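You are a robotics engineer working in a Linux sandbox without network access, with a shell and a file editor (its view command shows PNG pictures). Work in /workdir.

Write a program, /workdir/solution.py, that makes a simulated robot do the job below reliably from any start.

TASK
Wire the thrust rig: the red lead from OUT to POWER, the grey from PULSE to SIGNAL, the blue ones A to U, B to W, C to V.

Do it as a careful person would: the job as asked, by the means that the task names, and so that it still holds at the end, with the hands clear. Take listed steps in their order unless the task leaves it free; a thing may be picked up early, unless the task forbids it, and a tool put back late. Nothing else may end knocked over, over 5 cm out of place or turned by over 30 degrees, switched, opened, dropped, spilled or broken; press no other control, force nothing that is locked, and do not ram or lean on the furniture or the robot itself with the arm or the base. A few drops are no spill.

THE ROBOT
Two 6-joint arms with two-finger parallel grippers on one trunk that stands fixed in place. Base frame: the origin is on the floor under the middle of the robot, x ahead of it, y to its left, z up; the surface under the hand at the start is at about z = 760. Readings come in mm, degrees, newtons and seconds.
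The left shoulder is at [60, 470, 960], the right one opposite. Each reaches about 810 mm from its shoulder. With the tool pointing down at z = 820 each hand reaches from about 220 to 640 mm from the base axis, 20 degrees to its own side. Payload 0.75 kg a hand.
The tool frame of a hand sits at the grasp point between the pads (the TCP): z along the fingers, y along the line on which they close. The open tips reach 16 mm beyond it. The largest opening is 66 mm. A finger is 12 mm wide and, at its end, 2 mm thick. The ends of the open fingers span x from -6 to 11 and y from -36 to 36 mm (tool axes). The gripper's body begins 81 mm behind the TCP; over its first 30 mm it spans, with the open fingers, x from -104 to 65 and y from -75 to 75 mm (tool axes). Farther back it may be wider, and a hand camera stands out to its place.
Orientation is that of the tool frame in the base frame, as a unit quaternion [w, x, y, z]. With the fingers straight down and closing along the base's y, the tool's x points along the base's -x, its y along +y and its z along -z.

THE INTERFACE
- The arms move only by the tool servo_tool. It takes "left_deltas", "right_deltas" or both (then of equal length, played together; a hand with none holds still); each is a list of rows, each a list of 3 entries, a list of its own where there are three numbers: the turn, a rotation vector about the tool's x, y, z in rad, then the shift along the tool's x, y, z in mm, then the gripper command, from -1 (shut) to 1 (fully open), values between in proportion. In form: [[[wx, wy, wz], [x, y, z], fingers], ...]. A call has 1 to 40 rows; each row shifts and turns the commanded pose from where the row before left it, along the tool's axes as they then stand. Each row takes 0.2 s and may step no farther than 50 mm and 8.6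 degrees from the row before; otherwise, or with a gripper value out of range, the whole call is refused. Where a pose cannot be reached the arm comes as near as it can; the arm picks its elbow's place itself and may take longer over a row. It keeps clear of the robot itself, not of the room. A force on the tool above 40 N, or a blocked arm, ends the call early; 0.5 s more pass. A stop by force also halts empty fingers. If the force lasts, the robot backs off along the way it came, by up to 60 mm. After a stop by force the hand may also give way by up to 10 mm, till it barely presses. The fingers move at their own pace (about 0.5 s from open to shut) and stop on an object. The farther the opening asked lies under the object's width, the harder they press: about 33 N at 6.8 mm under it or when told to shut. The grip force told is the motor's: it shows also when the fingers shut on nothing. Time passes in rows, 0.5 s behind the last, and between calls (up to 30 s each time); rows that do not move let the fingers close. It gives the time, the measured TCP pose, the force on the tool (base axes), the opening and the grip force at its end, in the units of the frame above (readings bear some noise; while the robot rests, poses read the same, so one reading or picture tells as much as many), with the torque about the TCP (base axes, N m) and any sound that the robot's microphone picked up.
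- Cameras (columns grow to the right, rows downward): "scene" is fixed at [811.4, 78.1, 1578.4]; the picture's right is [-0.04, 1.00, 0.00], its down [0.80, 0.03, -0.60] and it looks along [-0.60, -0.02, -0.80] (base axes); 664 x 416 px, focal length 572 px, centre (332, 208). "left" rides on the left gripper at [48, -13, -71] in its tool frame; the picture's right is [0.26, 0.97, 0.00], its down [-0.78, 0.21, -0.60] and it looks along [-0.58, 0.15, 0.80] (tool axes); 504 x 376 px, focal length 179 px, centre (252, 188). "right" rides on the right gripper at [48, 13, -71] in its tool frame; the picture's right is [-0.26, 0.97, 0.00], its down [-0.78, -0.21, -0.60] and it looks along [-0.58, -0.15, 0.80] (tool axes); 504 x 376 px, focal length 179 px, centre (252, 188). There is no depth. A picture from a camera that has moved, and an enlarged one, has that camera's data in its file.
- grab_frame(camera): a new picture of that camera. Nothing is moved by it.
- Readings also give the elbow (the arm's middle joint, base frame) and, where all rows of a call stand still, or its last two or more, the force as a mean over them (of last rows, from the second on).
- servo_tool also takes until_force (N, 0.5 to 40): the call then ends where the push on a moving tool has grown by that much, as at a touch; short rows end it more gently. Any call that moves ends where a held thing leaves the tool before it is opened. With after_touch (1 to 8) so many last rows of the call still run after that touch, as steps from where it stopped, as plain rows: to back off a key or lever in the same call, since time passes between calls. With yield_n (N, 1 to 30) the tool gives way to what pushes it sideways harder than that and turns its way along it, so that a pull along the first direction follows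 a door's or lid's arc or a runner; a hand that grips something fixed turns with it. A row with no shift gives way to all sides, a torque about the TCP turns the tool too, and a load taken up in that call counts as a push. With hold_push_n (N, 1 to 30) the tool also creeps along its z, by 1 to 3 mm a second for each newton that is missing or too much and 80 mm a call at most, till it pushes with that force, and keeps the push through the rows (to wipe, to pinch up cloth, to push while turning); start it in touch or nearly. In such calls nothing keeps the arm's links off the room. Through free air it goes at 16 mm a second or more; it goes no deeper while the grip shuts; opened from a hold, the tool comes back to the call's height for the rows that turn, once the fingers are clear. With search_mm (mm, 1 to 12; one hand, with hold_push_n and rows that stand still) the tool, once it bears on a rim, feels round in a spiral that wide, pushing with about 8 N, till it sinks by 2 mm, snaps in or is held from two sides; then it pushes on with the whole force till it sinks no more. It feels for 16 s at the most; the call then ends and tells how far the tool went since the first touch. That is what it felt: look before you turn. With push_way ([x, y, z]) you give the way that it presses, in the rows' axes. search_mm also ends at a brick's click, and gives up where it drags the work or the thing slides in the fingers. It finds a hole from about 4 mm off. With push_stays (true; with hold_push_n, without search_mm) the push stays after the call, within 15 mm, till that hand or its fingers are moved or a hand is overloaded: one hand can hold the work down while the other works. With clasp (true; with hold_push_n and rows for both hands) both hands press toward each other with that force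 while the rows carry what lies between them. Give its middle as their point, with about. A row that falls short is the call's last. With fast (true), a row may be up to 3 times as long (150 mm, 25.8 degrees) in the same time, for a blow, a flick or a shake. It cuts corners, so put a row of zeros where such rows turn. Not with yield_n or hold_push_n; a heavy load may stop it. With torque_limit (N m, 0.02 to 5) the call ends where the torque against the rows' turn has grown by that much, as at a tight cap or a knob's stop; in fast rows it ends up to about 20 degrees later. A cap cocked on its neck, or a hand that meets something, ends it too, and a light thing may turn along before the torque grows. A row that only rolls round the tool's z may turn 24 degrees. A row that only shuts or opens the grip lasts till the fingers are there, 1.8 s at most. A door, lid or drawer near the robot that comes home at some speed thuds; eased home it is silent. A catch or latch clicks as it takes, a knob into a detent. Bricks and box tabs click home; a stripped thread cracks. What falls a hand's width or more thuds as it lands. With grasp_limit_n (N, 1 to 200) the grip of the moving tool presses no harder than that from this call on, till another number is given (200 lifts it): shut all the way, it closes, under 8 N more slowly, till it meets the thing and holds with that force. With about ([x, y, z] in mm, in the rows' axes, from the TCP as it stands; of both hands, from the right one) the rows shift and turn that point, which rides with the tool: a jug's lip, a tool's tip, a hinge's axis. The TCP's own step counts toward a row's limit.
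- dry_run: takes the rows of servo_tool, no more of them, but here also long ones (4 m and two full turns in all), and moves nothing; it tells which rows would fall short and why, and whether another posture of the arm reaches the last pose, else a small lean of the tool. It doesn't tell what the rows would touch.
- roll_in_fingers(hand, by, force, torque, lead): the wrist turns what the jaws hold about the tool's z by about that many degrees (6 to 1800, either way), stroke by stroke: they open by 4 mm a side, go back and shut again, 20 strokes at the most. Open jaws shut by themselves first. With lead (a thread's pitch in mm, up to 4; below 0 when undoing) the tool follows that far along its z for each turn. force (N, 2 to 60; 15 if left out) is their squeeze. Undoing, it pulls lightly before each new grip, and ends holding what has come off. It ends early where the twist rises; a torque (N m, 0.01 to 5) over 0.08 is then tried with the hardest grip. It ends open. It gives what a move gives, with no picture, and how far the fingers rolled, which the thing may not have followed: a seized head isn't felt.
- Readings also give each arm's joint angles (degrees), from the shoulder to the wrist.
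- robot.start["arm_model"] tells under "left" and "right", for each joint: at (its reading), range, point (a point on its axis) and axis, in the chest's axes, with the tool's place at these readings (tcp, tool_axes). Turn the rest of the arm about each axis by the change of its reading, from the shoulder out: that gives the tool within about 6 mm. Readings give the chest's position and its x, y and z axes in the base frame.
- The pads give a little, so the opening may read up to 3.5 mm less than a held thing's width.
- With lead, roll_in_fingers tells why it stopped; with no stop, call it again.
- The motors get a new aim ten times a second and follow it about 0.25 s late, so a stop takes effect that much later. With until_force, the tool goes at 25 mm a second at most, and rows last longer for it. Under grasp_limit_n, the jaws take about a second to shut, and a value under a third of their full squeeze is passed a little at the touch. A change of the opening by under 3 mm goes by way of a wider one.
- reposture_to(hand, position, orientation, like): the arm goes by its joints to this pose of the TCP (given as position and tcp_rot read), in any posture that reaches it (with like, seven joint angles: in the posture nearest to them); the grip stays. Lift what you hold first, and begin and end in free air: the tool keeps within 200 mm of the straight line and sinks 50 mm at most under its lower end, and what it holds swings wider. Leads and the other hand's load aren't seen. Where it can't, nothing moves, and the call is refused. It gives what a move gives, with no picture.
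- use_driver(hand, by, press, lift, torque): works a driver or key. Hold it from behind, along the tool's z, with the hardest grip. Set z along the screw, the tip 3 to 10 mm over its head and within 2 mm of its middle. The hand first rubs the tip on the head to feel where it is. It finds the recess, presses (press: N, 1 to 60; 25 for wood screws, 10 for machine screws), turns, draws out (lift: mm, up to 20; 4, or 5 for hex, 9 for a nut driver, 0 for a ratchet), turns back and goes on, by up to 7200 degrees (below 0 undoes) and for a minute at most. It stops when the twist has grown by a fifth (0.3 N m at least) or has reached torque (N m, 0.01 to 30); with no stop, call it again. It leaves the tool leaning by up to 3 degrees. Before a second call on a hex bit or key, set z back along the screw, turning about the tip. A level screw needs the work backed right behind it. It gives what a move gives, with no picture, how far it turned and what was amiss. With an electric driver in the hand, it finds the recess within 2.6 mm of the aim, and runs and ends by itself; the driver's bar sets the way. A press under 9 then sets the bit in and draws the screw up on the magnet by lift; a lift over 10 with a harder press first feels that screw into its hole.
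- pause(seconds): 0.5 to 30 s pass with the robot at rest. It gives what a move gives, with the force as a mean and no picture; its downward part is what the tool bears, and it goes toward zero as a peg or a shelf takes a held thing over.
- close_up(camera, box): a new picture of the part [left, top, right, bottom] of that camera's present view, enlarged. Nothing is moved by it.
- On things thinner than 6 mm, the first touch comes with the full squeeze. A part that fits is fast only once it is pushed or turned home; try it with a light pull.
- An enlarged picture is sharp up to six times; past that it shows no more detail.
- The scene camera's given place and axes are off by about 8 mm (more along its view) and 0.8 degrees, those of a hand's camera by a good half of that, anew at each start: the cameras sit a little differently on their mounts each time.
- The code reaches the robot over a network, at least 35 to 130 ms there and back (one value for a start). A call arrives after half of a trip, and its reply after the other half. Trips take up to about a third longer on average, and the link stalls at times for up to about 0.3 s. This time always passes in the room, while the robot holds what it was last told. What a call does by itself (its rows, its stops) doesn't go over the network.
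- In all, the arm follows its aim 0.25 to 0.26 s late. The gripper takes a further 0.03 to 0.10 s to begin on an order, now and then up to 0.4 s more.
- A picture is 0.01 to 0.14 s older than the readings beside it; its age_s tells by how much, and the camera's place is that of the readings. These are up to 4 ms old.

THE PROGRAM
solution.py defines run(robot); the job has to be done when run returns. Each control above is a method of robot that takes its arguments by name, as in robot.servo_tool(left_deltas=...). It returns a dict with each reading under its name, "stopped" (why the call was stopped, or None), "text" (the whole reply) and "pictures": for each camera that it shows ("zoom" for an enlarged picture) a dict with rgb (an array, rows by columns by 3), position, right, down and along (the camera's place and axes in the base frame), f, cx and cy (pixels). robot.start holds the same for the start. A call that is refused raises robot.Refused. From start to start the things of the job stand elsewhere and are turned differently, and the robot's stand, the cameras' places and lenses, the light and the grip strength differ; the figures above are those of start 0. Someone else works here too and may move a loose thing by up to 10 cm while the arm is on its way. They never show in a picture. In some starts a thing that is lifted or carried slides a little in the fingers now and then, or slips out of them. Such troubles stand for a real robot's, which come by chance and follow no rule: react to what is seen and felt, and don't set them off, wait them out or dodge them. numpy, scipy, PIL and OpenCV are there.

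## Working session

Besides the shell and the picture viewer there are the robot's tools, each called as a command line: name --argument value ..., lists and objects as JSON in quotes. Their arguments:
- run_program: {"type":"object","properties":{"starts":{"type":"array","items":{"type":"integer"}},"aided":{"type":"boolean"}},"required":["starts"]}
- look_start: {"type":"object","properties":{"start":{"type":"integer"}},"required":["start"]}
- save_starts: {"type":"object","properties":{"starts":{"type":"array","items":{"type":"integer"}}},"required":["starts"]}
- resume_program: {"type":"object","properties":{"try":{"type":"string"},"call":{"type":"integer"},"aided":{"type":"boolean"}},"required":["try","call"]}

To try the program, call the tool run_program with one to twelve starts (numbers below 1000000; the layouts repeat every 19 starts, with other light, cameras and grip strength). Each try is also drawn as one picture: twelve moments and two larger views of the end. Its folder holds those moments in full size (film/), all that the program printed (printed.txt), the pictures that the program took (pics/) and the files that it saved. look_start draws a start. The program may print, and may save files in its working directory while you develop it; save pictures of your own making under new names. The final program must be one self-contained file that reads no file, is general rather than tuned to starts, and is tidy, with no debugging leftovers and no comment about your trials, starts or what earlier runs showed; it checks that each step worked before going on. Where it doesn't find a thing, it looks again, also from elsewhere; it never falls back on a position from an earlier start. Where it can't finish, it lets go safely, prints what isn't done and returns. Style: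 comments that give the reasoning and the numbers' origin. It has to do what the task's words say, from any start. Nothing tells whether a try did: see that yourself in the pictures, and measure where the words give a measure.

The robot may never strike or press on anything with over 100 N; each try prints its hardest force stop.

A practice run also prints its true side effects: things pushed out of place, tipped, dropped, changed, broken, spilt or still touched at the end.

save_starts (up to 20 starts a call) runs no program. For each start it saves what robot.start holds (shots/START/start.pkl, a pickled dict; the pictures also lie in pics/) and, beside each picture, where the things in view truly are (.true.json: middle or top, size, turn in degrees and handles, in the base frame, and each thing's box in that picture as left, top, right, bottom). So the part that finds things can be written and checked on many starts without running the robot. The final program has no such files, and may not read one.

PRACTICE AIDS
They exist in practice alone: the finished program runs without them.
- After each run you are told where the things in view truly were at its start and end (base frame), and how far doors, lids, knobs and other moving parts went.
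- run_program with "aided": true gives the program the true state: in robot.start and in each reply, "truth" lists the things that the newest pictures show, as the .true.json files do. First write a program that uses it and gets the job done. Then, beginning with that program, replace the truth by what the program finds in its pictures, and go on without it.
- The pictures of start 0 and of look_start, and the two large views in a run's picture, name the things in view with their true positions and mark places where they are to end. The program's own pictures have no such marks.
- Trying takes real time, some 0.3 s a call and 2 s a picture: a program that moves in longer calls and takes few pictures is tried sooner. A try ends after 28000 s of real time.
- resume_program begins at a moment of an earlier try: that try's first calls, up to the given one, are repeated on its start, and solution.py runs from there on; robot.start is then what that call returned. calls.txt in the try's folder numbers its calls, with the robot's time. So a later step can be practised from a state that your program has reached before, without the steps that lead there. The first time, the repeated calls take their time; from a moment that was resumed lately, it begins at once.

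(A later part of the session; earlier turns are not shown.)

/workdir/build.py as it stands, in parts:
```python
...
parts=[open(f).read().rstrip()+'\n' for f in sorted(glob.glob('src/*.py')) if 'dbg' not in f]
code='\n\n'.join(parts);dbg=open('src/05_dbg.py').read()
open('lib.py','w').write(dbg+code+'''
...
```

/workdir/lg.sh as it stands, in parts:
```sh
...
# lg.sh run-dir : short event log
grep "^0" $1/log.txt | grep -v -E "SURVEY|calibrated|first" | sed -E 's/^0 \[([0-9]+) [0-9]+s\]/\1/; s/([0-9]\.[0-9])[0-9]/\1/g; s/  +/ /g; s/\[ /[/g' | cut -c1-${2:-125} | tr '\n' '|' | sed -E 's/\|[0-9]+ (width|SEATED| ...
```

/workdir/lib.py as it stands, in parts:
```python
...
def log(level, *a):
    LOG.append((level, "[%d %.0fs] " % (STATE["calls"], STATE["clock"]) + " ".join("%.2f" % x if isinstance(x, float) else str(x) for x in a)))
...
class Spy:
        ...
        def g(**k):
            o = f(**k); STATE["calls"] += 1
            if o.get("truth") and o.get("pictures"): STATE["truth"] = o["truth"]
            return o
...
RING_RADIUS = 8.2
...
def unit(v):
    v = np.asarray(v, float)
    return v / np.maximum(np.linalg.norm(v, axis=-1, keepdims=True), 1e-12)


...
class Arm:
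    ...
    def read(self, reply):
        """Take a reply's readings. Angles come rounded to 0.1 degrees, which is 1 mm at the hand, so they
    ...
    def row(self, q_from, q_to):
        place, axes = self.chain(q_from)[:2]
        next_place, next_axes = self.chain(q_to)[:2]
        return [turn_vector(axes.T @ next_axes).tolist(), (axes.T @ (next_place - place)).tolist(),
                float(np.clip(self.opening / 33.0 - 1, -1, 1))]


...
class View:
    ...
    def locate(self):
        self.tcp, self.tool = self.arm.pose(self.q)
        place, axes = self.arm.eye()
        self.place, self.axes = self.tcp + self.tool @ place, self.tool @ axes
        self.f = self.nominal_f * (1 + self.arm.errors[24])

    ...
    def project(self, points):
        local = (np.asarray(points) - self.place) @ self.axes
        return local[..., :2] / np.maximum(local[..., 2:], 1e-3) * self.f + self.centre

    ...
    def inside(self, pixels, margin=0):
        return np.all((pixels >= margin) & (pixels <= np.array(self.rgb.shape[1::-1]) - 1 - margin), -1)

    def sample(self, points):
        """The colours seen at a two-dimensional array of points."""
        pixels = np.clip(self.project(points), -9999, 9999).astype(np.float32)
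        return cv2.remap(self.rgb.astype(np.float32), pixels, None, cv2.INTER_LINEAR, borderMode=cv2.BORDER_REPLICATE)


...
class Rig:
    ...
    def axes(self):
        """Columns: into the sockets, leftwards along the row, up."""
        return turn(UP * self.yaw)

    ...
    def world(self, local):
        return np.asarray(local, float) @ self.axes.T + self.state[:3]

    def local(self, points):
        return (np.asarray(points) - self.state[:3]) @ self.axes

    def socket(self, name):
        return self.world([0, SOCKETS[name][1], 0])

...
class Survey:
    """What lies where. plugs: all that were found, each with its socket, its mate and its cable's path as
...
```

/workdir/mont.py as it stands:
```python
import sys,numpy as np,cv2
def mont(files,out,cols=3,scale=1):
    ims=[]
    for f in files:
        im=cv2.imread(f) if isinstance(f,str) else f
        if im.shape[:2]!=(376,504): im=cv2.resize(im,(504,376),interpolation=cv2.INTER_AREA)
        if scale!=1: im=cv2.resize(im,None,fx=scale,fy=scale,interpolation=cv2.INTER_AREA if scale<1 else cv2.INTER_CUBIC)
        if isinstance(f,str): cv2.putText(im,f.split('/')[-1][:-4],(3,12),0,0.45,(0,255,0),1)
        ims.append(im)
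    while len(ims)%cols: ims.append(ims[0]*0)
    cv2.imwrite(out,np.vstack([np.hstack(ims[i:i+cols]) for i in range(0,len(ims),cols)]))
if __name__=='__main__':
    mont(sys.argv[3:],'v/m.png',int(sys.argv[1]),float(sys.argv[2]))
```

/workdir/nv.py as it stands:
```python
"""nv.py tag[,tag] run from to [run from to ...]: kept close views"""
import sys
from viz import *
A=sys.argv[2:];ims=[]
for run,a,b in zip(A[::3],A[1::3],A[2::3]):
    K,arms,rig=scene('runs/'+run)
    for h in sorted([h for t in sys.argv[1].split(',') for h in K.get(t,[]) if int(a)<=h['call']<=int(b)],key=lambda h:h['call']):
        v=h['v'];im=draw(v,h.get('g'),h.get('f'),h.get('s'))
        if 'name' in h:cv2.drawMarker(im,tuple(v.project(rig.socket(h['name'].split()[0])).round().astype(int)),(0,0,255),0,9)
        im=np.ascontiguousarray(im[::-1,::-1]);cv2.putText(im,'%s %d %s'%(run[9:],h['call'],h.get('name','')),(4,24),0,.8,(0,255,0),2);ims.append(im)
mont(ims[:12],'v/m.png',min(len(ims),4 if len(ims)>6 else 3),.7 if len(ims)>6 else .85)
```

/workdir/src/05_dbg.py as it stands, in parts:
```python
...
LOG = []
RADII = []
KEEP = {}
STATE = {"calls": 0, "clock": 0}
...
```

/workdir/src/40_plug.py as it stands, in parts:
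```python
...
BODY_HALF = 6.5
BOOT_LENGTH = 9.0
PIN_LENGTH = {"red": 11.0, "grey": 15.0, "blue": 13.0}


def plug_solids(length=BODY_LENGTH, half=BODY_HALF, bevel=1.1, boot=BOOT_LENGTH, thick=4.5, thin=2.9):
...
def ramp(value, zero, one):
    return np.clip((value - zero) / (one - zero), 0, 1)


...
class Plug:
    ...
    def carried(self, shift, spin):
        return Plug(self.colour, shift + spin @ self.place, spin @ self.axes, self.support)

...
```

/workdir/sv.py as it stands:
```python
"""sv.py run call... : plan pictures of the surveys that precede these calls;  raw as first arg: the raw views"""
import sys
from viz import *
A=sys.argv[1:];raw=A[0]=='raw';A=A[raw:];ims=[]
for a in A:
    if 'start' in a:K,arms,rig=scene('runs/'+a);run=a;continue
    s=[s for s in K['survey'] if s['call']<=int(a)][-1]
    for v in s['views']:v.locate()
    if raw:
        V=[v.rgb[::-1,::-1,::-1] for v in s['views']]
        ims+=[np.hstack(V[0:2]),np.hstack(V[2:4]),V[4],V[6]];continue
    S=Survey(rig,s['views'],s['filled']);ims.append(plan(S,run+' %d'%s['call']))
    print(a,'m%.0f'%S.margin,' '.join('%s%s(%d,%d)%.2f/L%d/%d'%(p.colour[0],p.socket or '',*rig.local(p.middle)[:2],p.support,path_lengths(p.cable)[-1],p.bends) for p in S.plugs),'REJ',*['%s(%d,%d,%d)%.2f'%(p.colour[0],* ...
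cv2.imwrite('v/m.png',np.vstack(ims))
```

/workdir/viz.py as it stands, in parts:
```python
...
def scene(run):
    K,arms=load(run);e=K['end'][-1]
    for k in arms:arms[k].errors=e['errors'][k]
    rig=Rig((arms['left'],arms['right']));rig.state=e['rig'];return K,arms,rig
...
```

run_program --starts '[5,12,18]'

```text
start 5: the program ran to its end; ended at 238 s after 178 calls; force stops 1, the hardest at 40 N; side effects: none; picture: runs/013_start5/film.png
truly, at the start (base frame, mm): red rig lead middle [442.0, 310.0, 762.0]; red rig plug middle [469.0, 411.0, 766.0], turned 84.0 degrees; red rig plug middle [505.0, 393.0, 766.0], turned 52.0 degrees; grey rig lead middle [359.0, 113.0, 762.0]; grey rig plug middle [353.0, 219.0, 766.0], turned 67.0 degrees; grey rig plug middle [393.0, 214.0, 766.0], turned 95.0 degrees; blue rig lead middle [467.0, -35.0, 767.0]; blue rig plug middle [441.0, 26.0, 766.0], turned 58.0 degrees; blue rig plug middle [472.0, 50.0, 766.0], turned -145.0 degrees; blue rig lead middle [463.0, -182.0, 762.0]; blue rig plug middle [448.0, -78.0, 766.0], turned 49.0 degrees; blue rig plug middle [488.0, -80.0, 766.0], turned 111.0 degrees; blue rig lead middle [360.0, -154.0, 762.0]; blue rig plug middle [351.0, -48.0, 766.0], turned 67.0 degrees; blue rig plug middle [391.0, -53.0, 766.0], turned 98.0 degrees
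truly, at the end (base frame, mm): red rig lead middle [452.0, 216.0, 780.0]; red rig plug middle [511.0, 286.0, 796.0], turned 85.0 degrees; red rig plug middle [506.0, 119.0, 769.0], turned 48.0 degrees; grey rig lead middle [381.0, 192.0, 762.0]; grey rig plug middle [438.0, 314.0, 766.0], turned 65.0 degrees; grey rig plug middle [424.0, 221.0, 767.0], turned 85.0 degrees; blue rig lead middle [467.0, -35.0, 767.0]; blue rig plug middle [441.0, 26.0, 766.0], turned 58.0 degrees; blue rig plug middle [472.0, 50.0, 766.0], turned -145.0 degrees; blue rig lead middle [463.0, -182.0, 762.0]; blue rig plug middle [448.0, -78.0, 766.0], turned 49.0 degrees; blue rig plug middle [488.0, -80.0, 766.0], turned 111.0 degrees; blue rig lead middle [360.0, -154.0, 762.0]; blue rig plug middle [351.0, -48.0, 766.0], turned 67.0 degrees; blue rig plug middle [391.0, -53.0, 766.0], turned 98.0 degrees; transmitter bind button middle [724.0, 157.0, 802.0], slid to -0.0 (shut 0.0, open 2.0)
truly, parts that move: transmitter bind button slides from 0 (shut) to 2 (open) mm: -0 at the start, -0 to -0 on the way, -0 at the end; fourth motor turns from 0 (shut) to 360 (open) degrees: 0 at the start, 0 to 0 on the way, 0 at the end

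start 12: the program ran to its end; ended at 264 s after 197 calls; force stops 1, the hardest at 40 N; side effects: none; picture: runs/013_start12/film.png
truly, at the start (base frame, mm): red rig lead middle [367.0, 163.0, 762.0]; red rig plug middle [390.0, 265.0, 766.0], turned 86.0 degrees; red rig plug middle [426.0, 249.0, 766.0], turned 54.0 degrees; grey rig lead middle [246.0, 69.0, 762.0]; grey rig plug middle [249.0, 175.0, 766.0], turned 61.0 degrees; grey rig plug middle [289.0, 166.0, 766.0], turned 89.0 degrees; blue rig lead middle [314.0, -167.0, 762.0]; blue rig plug middle [350.0, -68.0, 766.0], turned 44.0 degrees; blue rig plug middle [384.0, -88.0, 766.0], turned 72.0 degrees; blue rig lead middle [387.0, -327.0, 762.0]; blue rig plug middle [346.0, -230.0, 766.0], turned 99.0 degrees; blue rig plug middle [385.0, -221.0, 766.0], turned 106.0 degrees; blue rig lead middle [304.0, -301.0, 762.0]; blue rig plug middle [256.0, -207.0, 766.0], turned 91.0 degrees; blue rig plug middle [295.0, -196.0, 766.0], turned 118.0 degrees; transmitter bind button middle [624.0, 7.0, 802.0], slid to -0.0 (shut 0.0, open 2.0)
truly, at the end (base frame, mm): red rig lead middle [337.0, 61.0, 783.0]; red rig plug middle [412.0, 135.0, 796.0], turned -138.0 degrees; red rig plug middle [406.0, -20.0, 773.0], turned 60.0 degrees; grey rig lead middle [252.0, 172.0, 764.0]; grey rig plug middle [340.0, 230.0, 780.0], turned -46.0 degrees; grey rig plug middle [338.0, 225.0, 766.0], turned -36.0 degrees; blue rig lead middle [314.0, -167.0, 762.0]; blue rig plug middle [350.0, -68.0, 766.0], turned 44.0 degrees; blue rig plug middle [384.0, -88.0, 766.0], turned 72.0 degrees; blue rig lead middle [387.0, -327.0, 762.0]; blue rig plug middle [346.0, -230.0,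 766.0], turned 99.0 degrees; blue rig plug middle [385.0, -221.0, 766.0], turned 106.0 degrees; blue rig lead middle [304.0, -301.0, 762.0]; blue rig plug middle [256.0, -207.0, 766.0], turned 91.0 degrees; blue rig plug middle [295.0, -196.0, 766.0], turned 118.0 degrees; fourth motor middle [555.0, 278.0, 834.0], turned to 0.0 degrees (shut 0.0, open 360.0)
truly, parts that move: transmitter bind button slides from 0 (shut) to 2 (open) mm: -0 at the start, -0 to -0 on the way, -0 at the end; fourth motor turns from 0 (shut) to 360 (open) degrees: 0 at the start, 0 to 0 on the way, 0 at the end

start 18: the program ran to its end; ended at 264 s after 182 calls; force stops 0; side effects: tr plug1a on the floor; tr plug1b on the floor; picture: runs/013_start18/film.png
truly, at the start (base frame, mm): red rig lead middle [426.0, 241.0, 762.0]; red rig plug middle [406.0, 343.0, 766.0], turned 109.0 degrees; red rig plug middle [446.0, 343.0, 766.0], turned 78.0 degrees; grey rig lead middle [319.0, 184.0, 762.0]; grey rig plug middle [305.0, 290.0, 766.0], turned 72.0 degrees; grey rig plug middle [345.0, 288.0, 766.0], turned 99.0 degrees; blue rig lead middle [430.0, -110.0, 762.0]; blue rig plug middle [379.0, -17.0, 766.0], turned 93.0 degrees; blue rig plug middle [417.0, -5.0, 766.0], turned 120.0 degrees; blue rig lead middle [375.0, -283.0, 762.0]; blue rig plug middle [396.0, -179.0, 766.0], turned 52.0 degrees; blue rig plug middle [433.0, -195.0, 766.0], turned 73.0 degrees; blue rig lead middle [331.0, -218.0, 762.0]; blue rig plug middle [313.0, -114.0, 766.0], turned 73.0 degrees; blue rig plug middle [353.0, -114.0, 766.0], turned 97.0 degrees; fourth propeller nut middle [605.0, 378.0, 869.0], turned -90.0 degrees
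truly, at the end (base frame, mm): red rig lead middle [409.0, 334.0, 782.0]; red rig plug middle [461.0, 236.0, 796.0], turned 73.0 degrees; red rig plug middle [485.0, 326.0, 767.0], turned 68.0 degrees; grey rig lead middle [227.0, 480.0, 644.0]; blue rig lead middle [430.0, -110.0, 762.0]; blue rig plug middle [379.0, -17.0, 766.0], turned 93.0 degrees; blue rig plug middle [417.0, -5.0, 766.0], turned 120.0 degrees; blue rig lead middle [375.0, -283.0, 762.0]; blue rig plug middle [396.0, -179.0, 766.0], turned 52.0 degrees; blue rig plug middle [433.0, -195.0, 766.0], turned 73.0 degrees; blue rig lead middle [331.0, -218.0, 762.0]; blue rig plug middle [313.0, -114.0, 766.0], turned 73.0 degrees; blue rig plug middle [353.0, -114.0, 766.0], turned 97.0 degrees; fourth motor middle [605.0, 378.0, 834.0], turned to 0.0 degrees (shut 0.0, open 360.0); fourth propeller nut middle [605.0, 378.0, 869.0], turned -90.0 degrees; motor arm middle [383.0, -554.0, 754.0], turned 2.0 degrees
truly, parts that move: fourth motor turns from 0 (shut) to 360 (open) degrees: 0 at the start, 0 to 0 on the way, 0 at the end; transmitter bind button slides from 0 (shut) to 2 (open) mm: -0 at the start, -0 to -0 on the way, -0 at the end
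```

```bash
cd /workdir; for s in 5 12 18; do grep "^0" runs/013_start$s/log.txt | grep -v -E "SURVEY|calibrated|first" | sed -E 's/  +/ /g; s/\[ /[/g' | cut -c1-420 | awk '!/keys/ || !k++'; done | head -90
```

```text
0 [73 96s] HARD OUT [-53.14 366.87 -28.5 ] 4.74 1.39 3.39 [-53.36 366.42 -30.5 ] [-80.25 289.57 -29.5 ] [-83.52 307.46 -34.7 ] [-97.7 239.35 -31. ]
0 [73 96s] PLUG OUT [-53.14 366.87 -28.5 ] cost 4.74 left pitch 15.00 open 20 pad [-13. 0. 0.7] lean -11.91 roll 0.00
0 [80 114s] width 12.00
0 [86 124s] before (1.8, 0) [-4.49 2.92 -0.68]
0 [87 124s] creep [-4.16 2.82 -0.47]
0 [88 124s] creep [-3.94 2.72 -0.39]
0 [89 124s] creep [-3.56 2.62 -0.08]
0 [90 124s] keys ['stopped', 'text', 'taken', 'pictures'] False
0 [94 133s] opened [11.65 -0.07 -1.89]
0 [113 150s] PLUG POWER [-40.64 318.36 -28.5 ] cost 3.10 left pitch 22.00 open 26 pad [-13. 0. -2.] lean 0.00 roll 0.00
0 [120 165s] width 12.00
0 [126 176s] before (0, -1.8) [-3.33 -0.37 -2.69]
0 [127 176s] creep [-3.02 -0.58 -2.57]
0 [128 176s] creep [-2.83 -0.68 -2.49]
0 [129 176s] creep [-2.64 -0.67 -2.38]
0 [134 183s] opened [5.36 -1.37 -1.74]
0 [153 199s] HARD PULSE [-171.76 171.65 -28.5 ] 16.60 17.56 8.26 [-171. 166.11 -26.22] [-124.27 206.39 -25.22] [-176.17 105.32 -34.7 ] [-77.16 241.74 -31. ]
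0 [158 216s] cable width 1.80
0 [178 238s] no plug for PULSE or SIGNAL is to be seen
0 [178 238s] real 666.82 cpu 27.43
0 [73 89s] PLUG OUT [-32.28 370.36 -28.5 ] cost 0.00 left pitch 22.00 open 26 pad [-13. -0. -2.] lean 0.00 roll 0.00
0 [80 106s] width 11.80
0 [86 115s] before (1.8, 0) [-3.01 2.03 -1.02]
0 [87 115s] creep [-2.8 1.93 -1.01]
0 [88 115s] creep [-2.63 1.77 -0.88]
0 [89 115s] creep [-2.51 1.76 -0.88]
0 [90 115s] keys ['stopped', 'text', 'taken', 'pictures'] False
0 [94 126s] opened [11.97 0.13 -1.4 ]
0 [113 141s] HARD POWER [-41.98 292.69 -28.5 ] 5.15 6.48 8.32 [-42.38 292.35 -27.82] [-70.51 159.88 -26.82] [-58.8 266.33 -34.7 ] [-87.42 146.06 -31. ]
0 [113 141s] PLUG POWER [-41.98 292.69 -28.5 ] cost 5.15 left pitch 22.00 open 20 pad [-13. 0. 0.7] lean -11.91 roll 0.00
0 [120 159s] width 12.40
0 [126 169s] before (0, -1.8) [-3.96 0.78 -2.72]
0 [127 169s] creep [-3.73 0.78 -2.62]
0 [128 169s] creep [-3.63 0.67 -2.63]
0 [129 169s] creep [-3.44 0.72 -2.62]
0 [134 178s] opened [2.1 -5.59 -5.95]
0 [153 194s] HARD PULSE [-172.12 278.29 -28.5 ] 18.88 5.31 5.87 [-171.35 281.7 -30.5 ] [-88.24 293.02 -29.5 ] [-184.66 224.52 -34.7 ] [-98.55 351.14 -31. ]
0 [160 210s] width 12.00
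0 [183 235s] HARD PULSE [-88.18 289.79 -28.5 ] 22.09 13.66 16.83 [-86.29 292.73 -30.5 ] [-86.96 341.74 -29.5 ] [-104.88 263.1 -34.7 ] [-90.91 365.17 -31. ]
0 [190 254s] width 12.00
0 [197 264s] real 761.47 cpu 33.61
0 [73 96s] HARD OUT [-63.54 348.79 -28.5 ] 14.70 1.82 5.08 [-63.55 348.29 -30.5 ] [-90. 319.5 -29.5] [-66. 233.93 -34.7 ] [-152.25 252.26 -31. ]
0 [80 116s] width 11.90
0 [103 140s] PLUG OUT [-92.16 323.91 -28.5 ] cost 2.35 left pitch 15.00 open 26 pad [-9. -0. 0.7] lean 11.91 roll 0.00
0 [110 158s] width 11.90
0 [116 168s] before (1.8, 0) [-4.13 1.72 -0.82]
0 [117 168s] creep [-3.84 1.62 -0.7 ]
0 [118 168s] creep [-3.44 1.72 -0.78]
0 [119 168s] creep [-3.25 1.62 -0.77]
0 [120 168s] keys ['stopped', 'text', 'taken', 'pictures'] False
0 [124 178s] opened [9.64 -0.03 -0.24]
0 [143 194s] HARD PULSE [-124.88 291.3 -28.5 ] 39.64 7.31 8.89 [-123.69 294.75 -26.22] [-78.96 303.49 -25.22] [-154.98 293.64 25.4 ] [-64.38 361.09 -31. ]
0 [150 211s] width 12.50
0 [173 236s] HARD PULSE [-165.05 295.43 -28.5 ] 35.52 10.52 6.84 [-165.3 298.92 -27.82] [-126.88 341.6 -26.82] [-96.53 145.73 -34.7 ] [-75.44 450. -31. ]
0 [178 252s] cable width 1.30
0 [182 264s] real 737.46 cpu 29.58
```

```bash
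cd /workdir && grep -h "after" runs/013_start*/log.txt | sed -E 's/  +/ /g; s/\[ /[/g' | cut -c1-560; python3 nv.py near 013_start5 0 140 013_start12 0 140 013_start18 0 140
```

```text
0 [92 115s] after [11.82 0.42 -1.44] [0.38 1.02 0.18] [-15.96 11.26 7.31] stopped in row 10 (left hand): it sank and bears again, or is held from two sides; the commanded pose is now the measured one {'clock': 124.2, "left joints allow a turn about the tool's z of": [230.0, -110.0], 'the left tool went since the first touch': [6.0, -0.3, -0.9], 'heard': 'snap', 'stopped in row 10 (left hand)': 'it sank and bears again, or is held from two sides; the commanded pose is now the measured one'}
0 [132 169s] after [2.07 -5.56 -6.14] [0.66 1.49 -0.75] [-17.72 22.71 2.14] stopped in row 10 (left hand): the force on the tool passed its limit at 40 N (the readings are from after the stop); the commanded pose is now the measured one {'clock': 175.8, "left joints allow a turn about the tool's z of": [230.0, -110.0], 'the left tool went since the first touch': [0.2, -2.1, -1.1], 'stops so far': '1, the hardest at 40 N', 'stopped in row 10 (left hand)': 'the force on the tool passed its limit at 40 N (the readings are from after the stop); the commanded
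0 [122 168s] after [9.98 -0.03 -0.17] [0.29 1.05 -0.38] [-19.85 7.49 6.08] stopped in row 10 (left hand): it sank and bears again, or is held from two sides; the commanded pose is now the measured one {'clock': 176.1, "left joints allow a turn about the tool's z of": [210.0, -130.0], 'the left tool went since the first touch': [4.5, 0.0, 0.1], 'heard': 'snap', 'stopped in row 10 (left hand)': 'it sank and bears again, or is held from two sides; the commanded pose is now the measured one'}
0 [92 124s] after [11.63 0.12 -1.88] [0.45 2.52 -0.32] [-23.81 9.4 5.9 ] stopped in row 10 (left hand): it sank and bears again, or is held from two sides; the commanded pose is now the measured one {'clock': 131.8, "left joints allow a turn about the tool's z of": [200.0, -150.0], 'the left tool went since the first touch': [5.5, 0.0, -1.8], 'heard': 'snap', 'stopped in row 10 (left hand)': 'it sank and bears again, or is held from two sides; the commanded pose is now the measured one'}
0 [132 176s] after [4.93 -1.51 -2.05] [0.29 1.33 0.49] [-20.21 17.29 3.83] stopped in row 7 (left hand): the force on the tool passed its limit at 40 N (the readings are from after the stop); the commanded pose is now the measured one {'clock': 181.6, "left joints allow a turn about the tool's z of": [220.0, -130.0], 'the left tool went since the first touch': [0.1, -0.2, 0.2], 'stops so far': '1, the hardest at 40 N', 'stopped in row 7 (left hand)': 'the force on the tool passed its limit at 40 N (the readings are from after the stop); the commanded pos
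```

View /workdir/v/m.png

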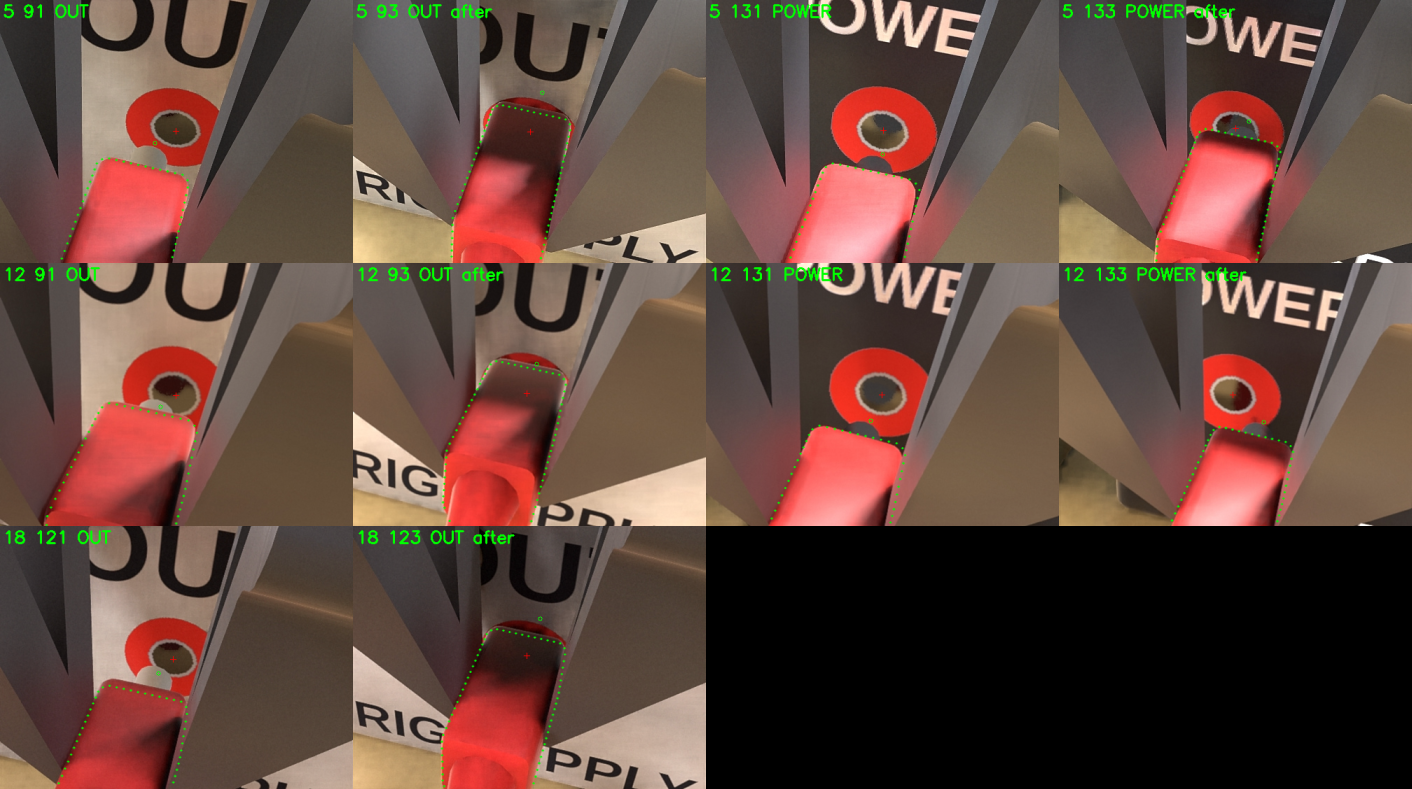

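```bash
cd /workdir
python3 sv.py 013_start18 73 103 143 173 013_start12 113 153 | cut -c1-60
```

```text
73 m68 r(-23,348)0.83/L311/33 r(-63,348)0.77/L311/33 g(-124,
103 m69 r(-23,348)0.83/L311/30 r(-92,323)0.78/L311/30 g(-125
143 m68 rOUT(-12,245)1.00/L311/38 r(-43,305)0.87/L311/38 g(-
173 m68 rOUT(-12,245)1.00/L312/30 r(-44,300)0.81/L312/30 g(-
113 m109 rOUT(-12,245)1.00/L312/36 r(-41,292)0.81/L312/36 g(
153 m197 rOUT(-12,245)1.00/L203/52 r(-17,92)0.44/L203/52 g(-
```

View /workdir/v/m.png

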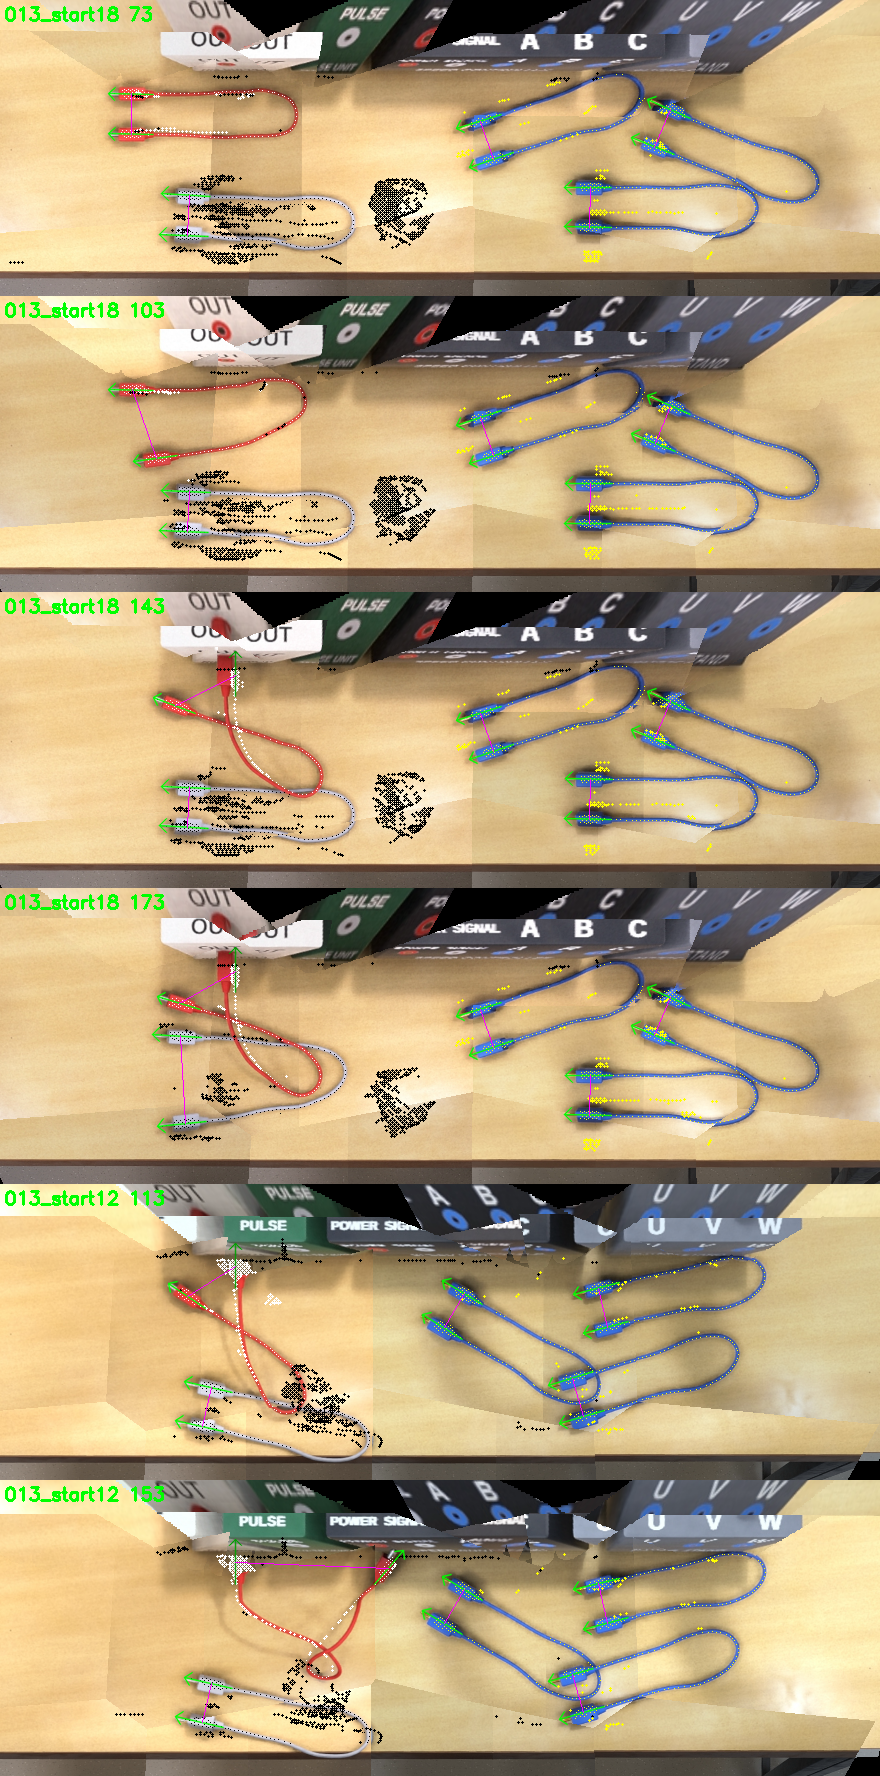

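```bash
cd /workdir
python3 sv.py raw 013_start18 143
```

```text
(no output)
```

View /workdir/v/m.png

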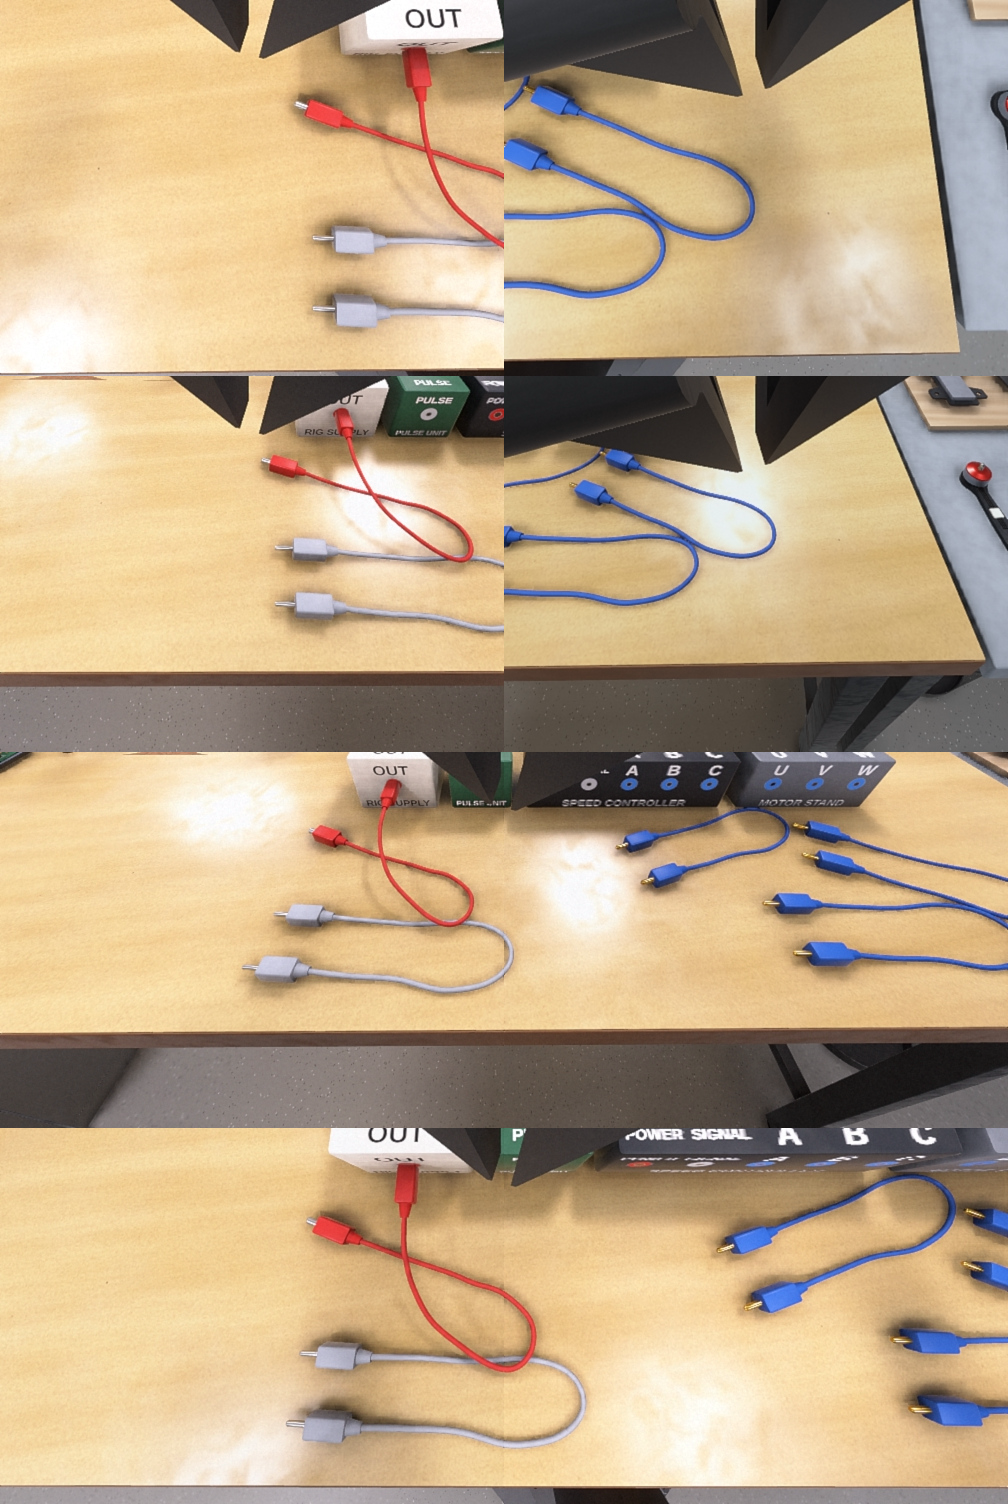

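```bash
cd /workdir && cat > /tmp/b.py <<'E'
import sys;sys.path.insert(0,'/workdir')
from viz import *
for run in sorted(glob.glob('runs/01[23]_*')):
    K,arms,rig=scene(run);s=K['survey'][0]
    for v in s['views']:v.locate()
    v=s['views'][1];y=np.arange(-380,-560,-1.);o=[]
    for x in(-170,-100,-40):
        c=v.sample(rig.world(np.column_stack([y*0+x,y,y*0-35]))[None])[0];w=(c[:,0]>1.15*c[:,2])&(c[:,0]>90)|(c[:,0]>235);o.append(y[np.argmin(w)] if not w.all() else None)
    x=np.arange(-150,-230,-1.)
    for vv,yy in((v,-400),(s['views'][6],0),(s['views'][0],400)):
        c=vv.sample(rig.world(np.column_stack([x,x*0+yy,x*0-35]))[None])[0];w=(c[:,0]>1.15*c[:,2])&(c[:,0]>120)|(c[:,0]>235);o.append(x[len(w)-1-np.argmax(w[::-1])])
    S=Survey(rig,s['views'],[]);g=[p for p in S.plugs if p.colour=='grey']
    print(run[5:],rig.state[:2].round(),o)
    out=[]
    for v in s['views']:
        pts=np.vstack([g[0].cable]);px=v.project(pts);ok=v.inside(px,3)&~S.hidden(v,pts)
        if ok.sum()<10:continue
        c=v.sample(pts[ok][None])[0];w=v.sample((pts[ok]+[8,8,-2])[None])[0];L=np.log(c+8);W=np.log(w+8)
        out.append('%.2f/%.2f/%.2f R%d/%d'%(*np.percentile(L[:,2]-L[:,0],[20,50]),np.median(W[:,2]-W[:,0]),np.percentile(c[:,0],70),np.median(w[:,0])))
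    print('   ',' | '.join(out[:5]))
E
python3 /tmp/b.py
```

```text
012_start0 [423.  42.] [np.float64(-473.0), np.float64(-471.0), np.float64(-471.0), np.float64(-204.0), np.float64(-197.0), np.float64(-197.0)]
    0.09/0.10/-0.45 R152/177 | 0.05/0.07/-0.16 R132/194 | 0.00/0.05/-0.49 R132/165 | -0.23/-0.18/-0.67 R156/201 | 0.09/0.10/-0.51 R131/137
012_start1 [471. -16.] [np.float64(-472.0), np.float64(-472.0), np.float64(-472.0), np.float64(-229.0), np.float64(-200.0), np.float64(-200.0)]
    0.01/0.02/-0.44 R205/227 | -0.04/-0.00/-0.16 R189/238 | -0.03/-0.00/-0.55 R175/215 | -0.11/-0.04/-0.50 R218/237 | 0.00/0.02/-0.59 R200/208
012_start16 [475.  38.] [np.float64(-446.0), np.float64(-471.0), np.float64(-471.0), np.float64(-202.0), np.float64(-199.0), np.float64(-201.0)]
    0.11/0.12/-0.26 R206/254 | 0.10/0.12/-0.37 R191/247 | 0.08/0.10/-0.42 R199/222 | 0.04/0.12/-0.42 R217/239 | 0.11/0.12/-0.44 R192/218
012_start7 [472. -10.] [np.float64(-470.0), np.float64(-471.0), np.float64(-471.0), np.float64(-200.0), np.float64(-199.0), np.float64(-199.0)]
    
013_start12 [ 431. -108.] [None, None, None, np.float64(-199.0), np.float64(-201.0), np.float64(-201.0)]
    -0.02/-0.01/-0.33 R216/247 | 0.13/0.15/-0.39 R187/213 | 0.01/0.03/-0.28 R225/254 | 0.08/0.14/-0.33 R201/215
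013_start18 [469.  -7.] [np.float64(-470.0), np.float64(-470.0), np.float64(-470.0), np.float64(-199.0), np.float64(-200.0), np.float64(-200.0)]
    0.06/0.06/-0.30 R214/243 | 0.04/0.05/-0.32 R215/253 | 0.05/0.06/-0.48 R191/213 | 0.08/0.09/-0.45 R186/220 | 0.06/0.07/-0.46 R224/219
013_start5 [524.  40.] [np.float64(-469.0), np.float64(-470.0), np.float64(-470.0), np.float64(-200.0), np.float64(-199.0), np.float64(-199.0)]
    0.10/0.11/-0.38 R198/230 | 0.09/0.10/-0.29 R210/252 | 0.08/0.10/-0.48 R158/183 | 0.07/0.08/-0.37 R226/251 | 0.06/0.09/-0.47 R201/227
```

```bash
cd /workdir && cat > /tmp/c.py <<'E'
import sys;sys.path.insert(0,'/workdir')
from viz import *
ims=[]
for run in sorted(glob.glob('runs/01[23]_*')):
    K,arms,rig=scene(run);seen=set()
    for h in K.get('near',[]):
        n=h['name']
        if ' ' in n or n in seen:continue
        seen.add(n);v=h['v'];st=np.arange(11,-11,-.125);y,z=np.meshgrid(st,st-2)
        G=rig.socket(n)+np.stack([y*0,y,z],-1)@rig.axes.T
        im=np.ascontiguousarray(v.sample(G)[...,::-1].astype(np.uint8))
        t=rig.local(h['g'].tip)-rig.local(rig.socket(n));e=rig.local(v.place)-rig.local(rig.socket(n));p=e+(t-e)*e[0]/(e[0]-t[0])
        cv2.circle(im,(int((11-p[1])*8),int((9-p[2])*8)),2,(0,255,0),1);cv2.drawMarker(im,(88,72),(0,0,255),0,7)
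        cv2.putText(im,'%s %s %.1f'%(run[14:],n,t[0]),(2,12),0,.4,(0,255,0),1);ims.append(im)
print(len(ims));ims+=[ims[0]*0]*(-len(ims)%8)
cv2.imwrite('v/m.png',np.vstack([np.hstack(ims[i:i+8]) for i in range(0,len(ims),8)]))
E
python3 /tmp/c.py
```

```text
25
```

View /workdir/v/m.png

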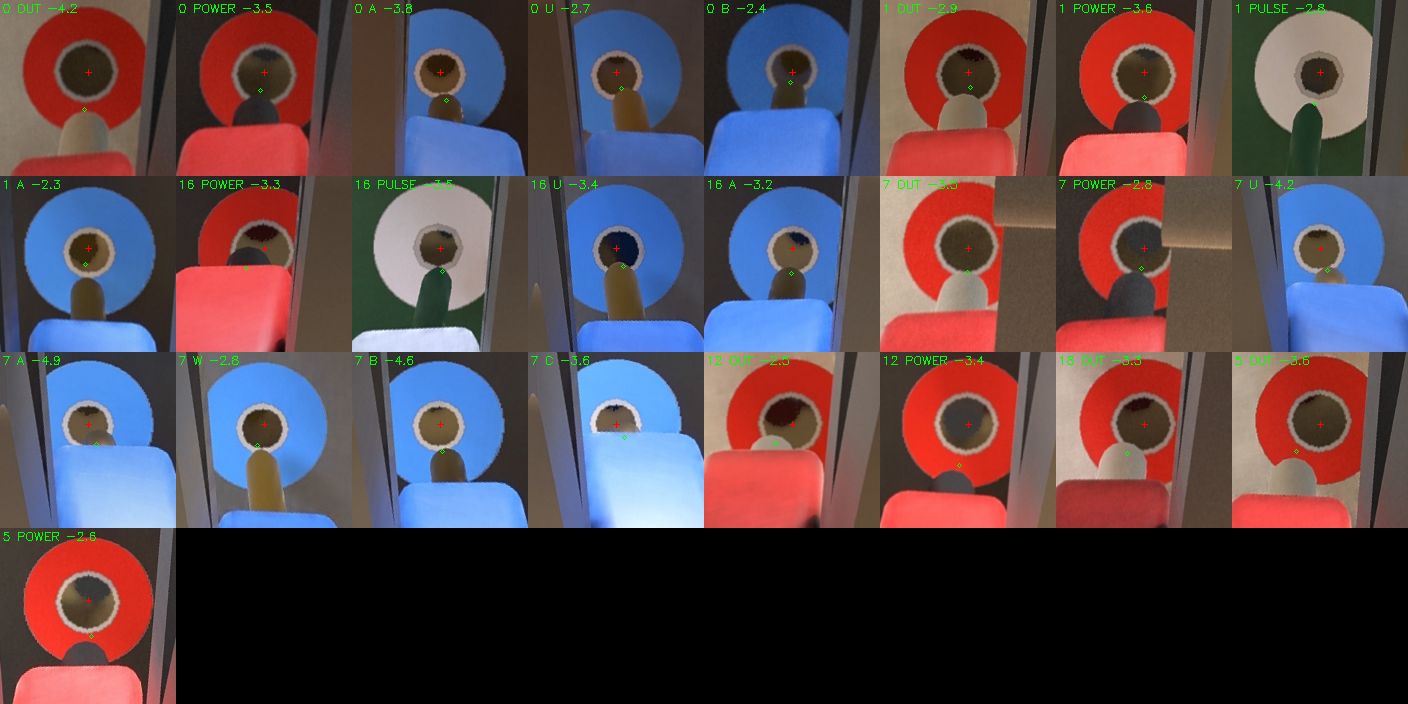

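```bash
cd /workdir && python3 - <<'E'
import re
s=open('src/40_plug.py').read()
s=s.replace('''PIN_LENGTH = {"red": 11.0, "grey": 15.0, "blue": 13.0}
''','''PIN_LENGTH = {"red": 11.0, "grey": 15.0, "blue": 13.0}
PIN_RADIUS = {"red": 3.0, "grey": 1.8, "blue": 2.0}
''')
s+='''

def pin_offset(view, plug, hole, face):
    """How far a held plug's pin is from where it is thought to be, from its silhouette on the socket's ring;
    None where too little of it shows. face: the two directions in the box's front."""
    steps = np.arange(-7.5, 7.6, 0.25)
    flat = np.stack(np.meshgrid(steps, steps), -1).reshape(-1, 2)
    radii = np.linalg.norm(flat, axis=1)
    points = hole + flat[(radii > PIN_RADIUS[plug.colour] + 1.5) & (radii < RING_RADIUS - 0.7)] @ face
    seen = view.sample(points[None])[0]
    eye = (view.place - plug.tip) @ plug.axes
    rays = unit(points - view.place) @ plug.axes
    between_fingers = np.abs((points - plug.tip) @ plug.axes[:, 1]) < 4.8
    over_body = eye[2] - rays[:, 2] / rays[:, 0] * (eye[0] + PIN_LENGTH[plug.colour]) > BODY_HALF
    shown = between_fingers & over_body
    above = shown & ((points - hole) @ plug.axes[:, 2] > 0)
    if above.sum() < 50:
        return None
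    ring = np.median(seen[above], 0)
    # Shade only dims the ring a little; the metal has another hue, or mirrors the dark box.
    other = np.maximum(ramp(np.linalg.norm(unit(seen) - unit(ring), axis=1), 0.1, 0.25),
                       ramp(seen.sum(1) / ring.sum(), 0.65, 0.45))[shown]
    rays, radius = rays[shown], PIN_RADIUS[plug.colour]
    shifts = np.array(list(itertools.product([0], np.arange(-3, 3.1, 0.15), np.arange(-3, 3.1, 0.2))))
    ends = shifts - [radius, 0, 0] - eye  # the middle of the pin's rounded end
    along_ray = ends @ rays.T
    back = np.minimum((along_ray * rays[:, 0] - ends[:, :1]) / (1 - rays[:, 0] ** 2), 0)
    gaps = (ends ** 2).sum(1)[:, None] + 2 * back * ends[:, :1] + back ** 2 - (along_ray + back * rays[:, 0]) ** 2
    covers = ramp(np.sqrt(np.maximum(gaps, 0)) - radius, 0.15, -0.15)
    area = covers @ (2 * other - 1) * 0.25 ** 2
    best = np.argmax(area - 0.1 * (shifts ** 2).sum(1))
    PIN_STATS[:] = area[best], other.sum() * 0.25 ** 2  # DBG
    return plug.axes @ shifts[best] if area[best] > max(3.0, 0.6 * other.sum() * 0.25 ** 2) else None
'''
open('src/40_plug.py','w').write(s)
s=open('src/05_dbg.py').read().replace('RADII = []','RADII = []\nPIN_STATS = []');open('src/05_dbg.py','w').write(s)
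E
python3 build.py dbg; cat > /tmp/d.py <<'E'
import sys;sys.path.insert(0,'/workdir')
from viz import *
for run in sorted(glob.glob('runs/01[23]_*')):
    K,arms,rig=scene(run);cnt={}
    for h in K.get('near',[]):
        n=h['name']
        if ' ' in n:continue
        cnt[n]=cnt.get(n,0)+1
        if cnt[n]>3:continue
        p=[x for x in K['held'] if x['call']<h['call']][-1];f=p['s'] if p['s'].support>p['f'].support+.08 else p['f']
        v=h['v'];o=[]
        for f in (f,p['s']):
            g=f.carried(-p['v'].tool.T@p['v'].tcp,p['v'].tool.T).carried(v.tcp,v.tool)
            t=time.time();d=pin_offset(v,g,rig.socket(n),rig.axes[:,1:].T);o.append(None if d is None else (d@g.axes)[1:])
        print(run[14:],n,v.side[0],*o,np.array(PIN_STATS).round(1),'%.2f'%(time.time()-t))
E
python3 /tmp/d.py
```

```text
0 OUT l [-0.  -1.4] [-0. -1.] [10.6 11.7] 0.05
0 OUT l [-0.  -0.6] [-0. -1.] [15.7 16.2] 0.05
0 POWER l [ 0.15 -1.6 ] [ 0.15 -1.8 ] [8.4 8.9] 0.04
0 POWER l [ 0.3 -1.2] [ 0.3 -2.2] [7.3 7.7] 0.04
0 A r [-0.15 -0.4 ] [-0.15 -0.6 ] [ 9.  12.1] 0.06
0 U r [-0.3 -0.4] [-0.15 -0.6 ] [15.5 16.5] 0.06
0 B l None [-0.3  0. ] [3.6 4.5] 0.05
0 B l [ 0.15 -0.8 ] [-0.  -0.8] [4.2 4.6] 0.04
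0 B l [ 0.15 -1.2 ] [ 0.15 -1.2 ] [10.4 11.6] 0.05
1 OUT l [ 0.6 -2. ] [ 0.6 -2. ] [ 9.6 10. ] 0.04
1 POWER l [ 0.15 -1.8 ] [ 0.15 -1.8 ] [12.9 13.6] 0.04
1 PULSE l [ 0.75 -1.8 ] [ 0.75 -1.8 ] [8.7 9.6] 0.06
1 PULSE l [ 0.6 -1.8] [ 0.75 -2.8 ] [9.  9.8] 0.06
1 PULSE l [ 0.75 -2.  ] [ 0.75 -2.8 ] [8.7 9.6] 0.06
1 A r [-0.45 -1.8 ] [-0.45 -2.2 ] [12.5 14.6] 0.05
1 A r [-0.45 -2.2 ] [-0.45 -2.2 ] [ 8.1 10. ] 0.05
1 A r [-0.6 -2.2] [-0.6 -2.4] [7.2 9.1] 0.05
16 POWER l None None [1.6 2.6] 0.03
16 POWER l None None [0. 0.] 0.02
16 PULSE l [ 0.15 -0.2 ] [ 0.15 -0.2 ] [14.1 15. ] 0.07
16 U r [0.6 0.4] [0.6 1.4] [17.1 18.3] 0.07
16 U r None None [0.  2.8] 0.03
16 A l [0.15 0.2 ] [ 0.15 -0.4 ] [11.3 12. ] 0.06
7 OUT l None None [17.6 39.4] 0.04
7 POWER l None None [16.1 33.6] 0.04
7 POWER l None None [16.7 34.4] 0.04
7 U r None None [2.3 2.5] 0.03
7 A r None None [0.4 0.5] 0.03
7 W r [-0.15 -0.8 ] [-0.15 -0.6 ] [14.6 16.4] 0.07
7 B r [-0.3 -0.4] [-0.15 -0.4 ] [13.7 14.7] 0.07
7 C r None None [0. 0.] 0.03
12 OUT l None None [0.7 0.8] 0.02
12 POWER l [ 0.6 -1.8] [ 0.6 -2.6] [4.5 5.1] 0.05
18 OUT l [ 0.15 -0.4 ] [ 0.15 -1.4 ] [14.8 15.3] 0.04
5 OUT l [ 0.45 -2.  ] [ 0.6 -2.6] [ 9.7 10.7] 0.04
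5 POWER l [ 0.45 -1.8 ] [ 0.45 -2.4 ] [7.6 8.5] 0.04
```

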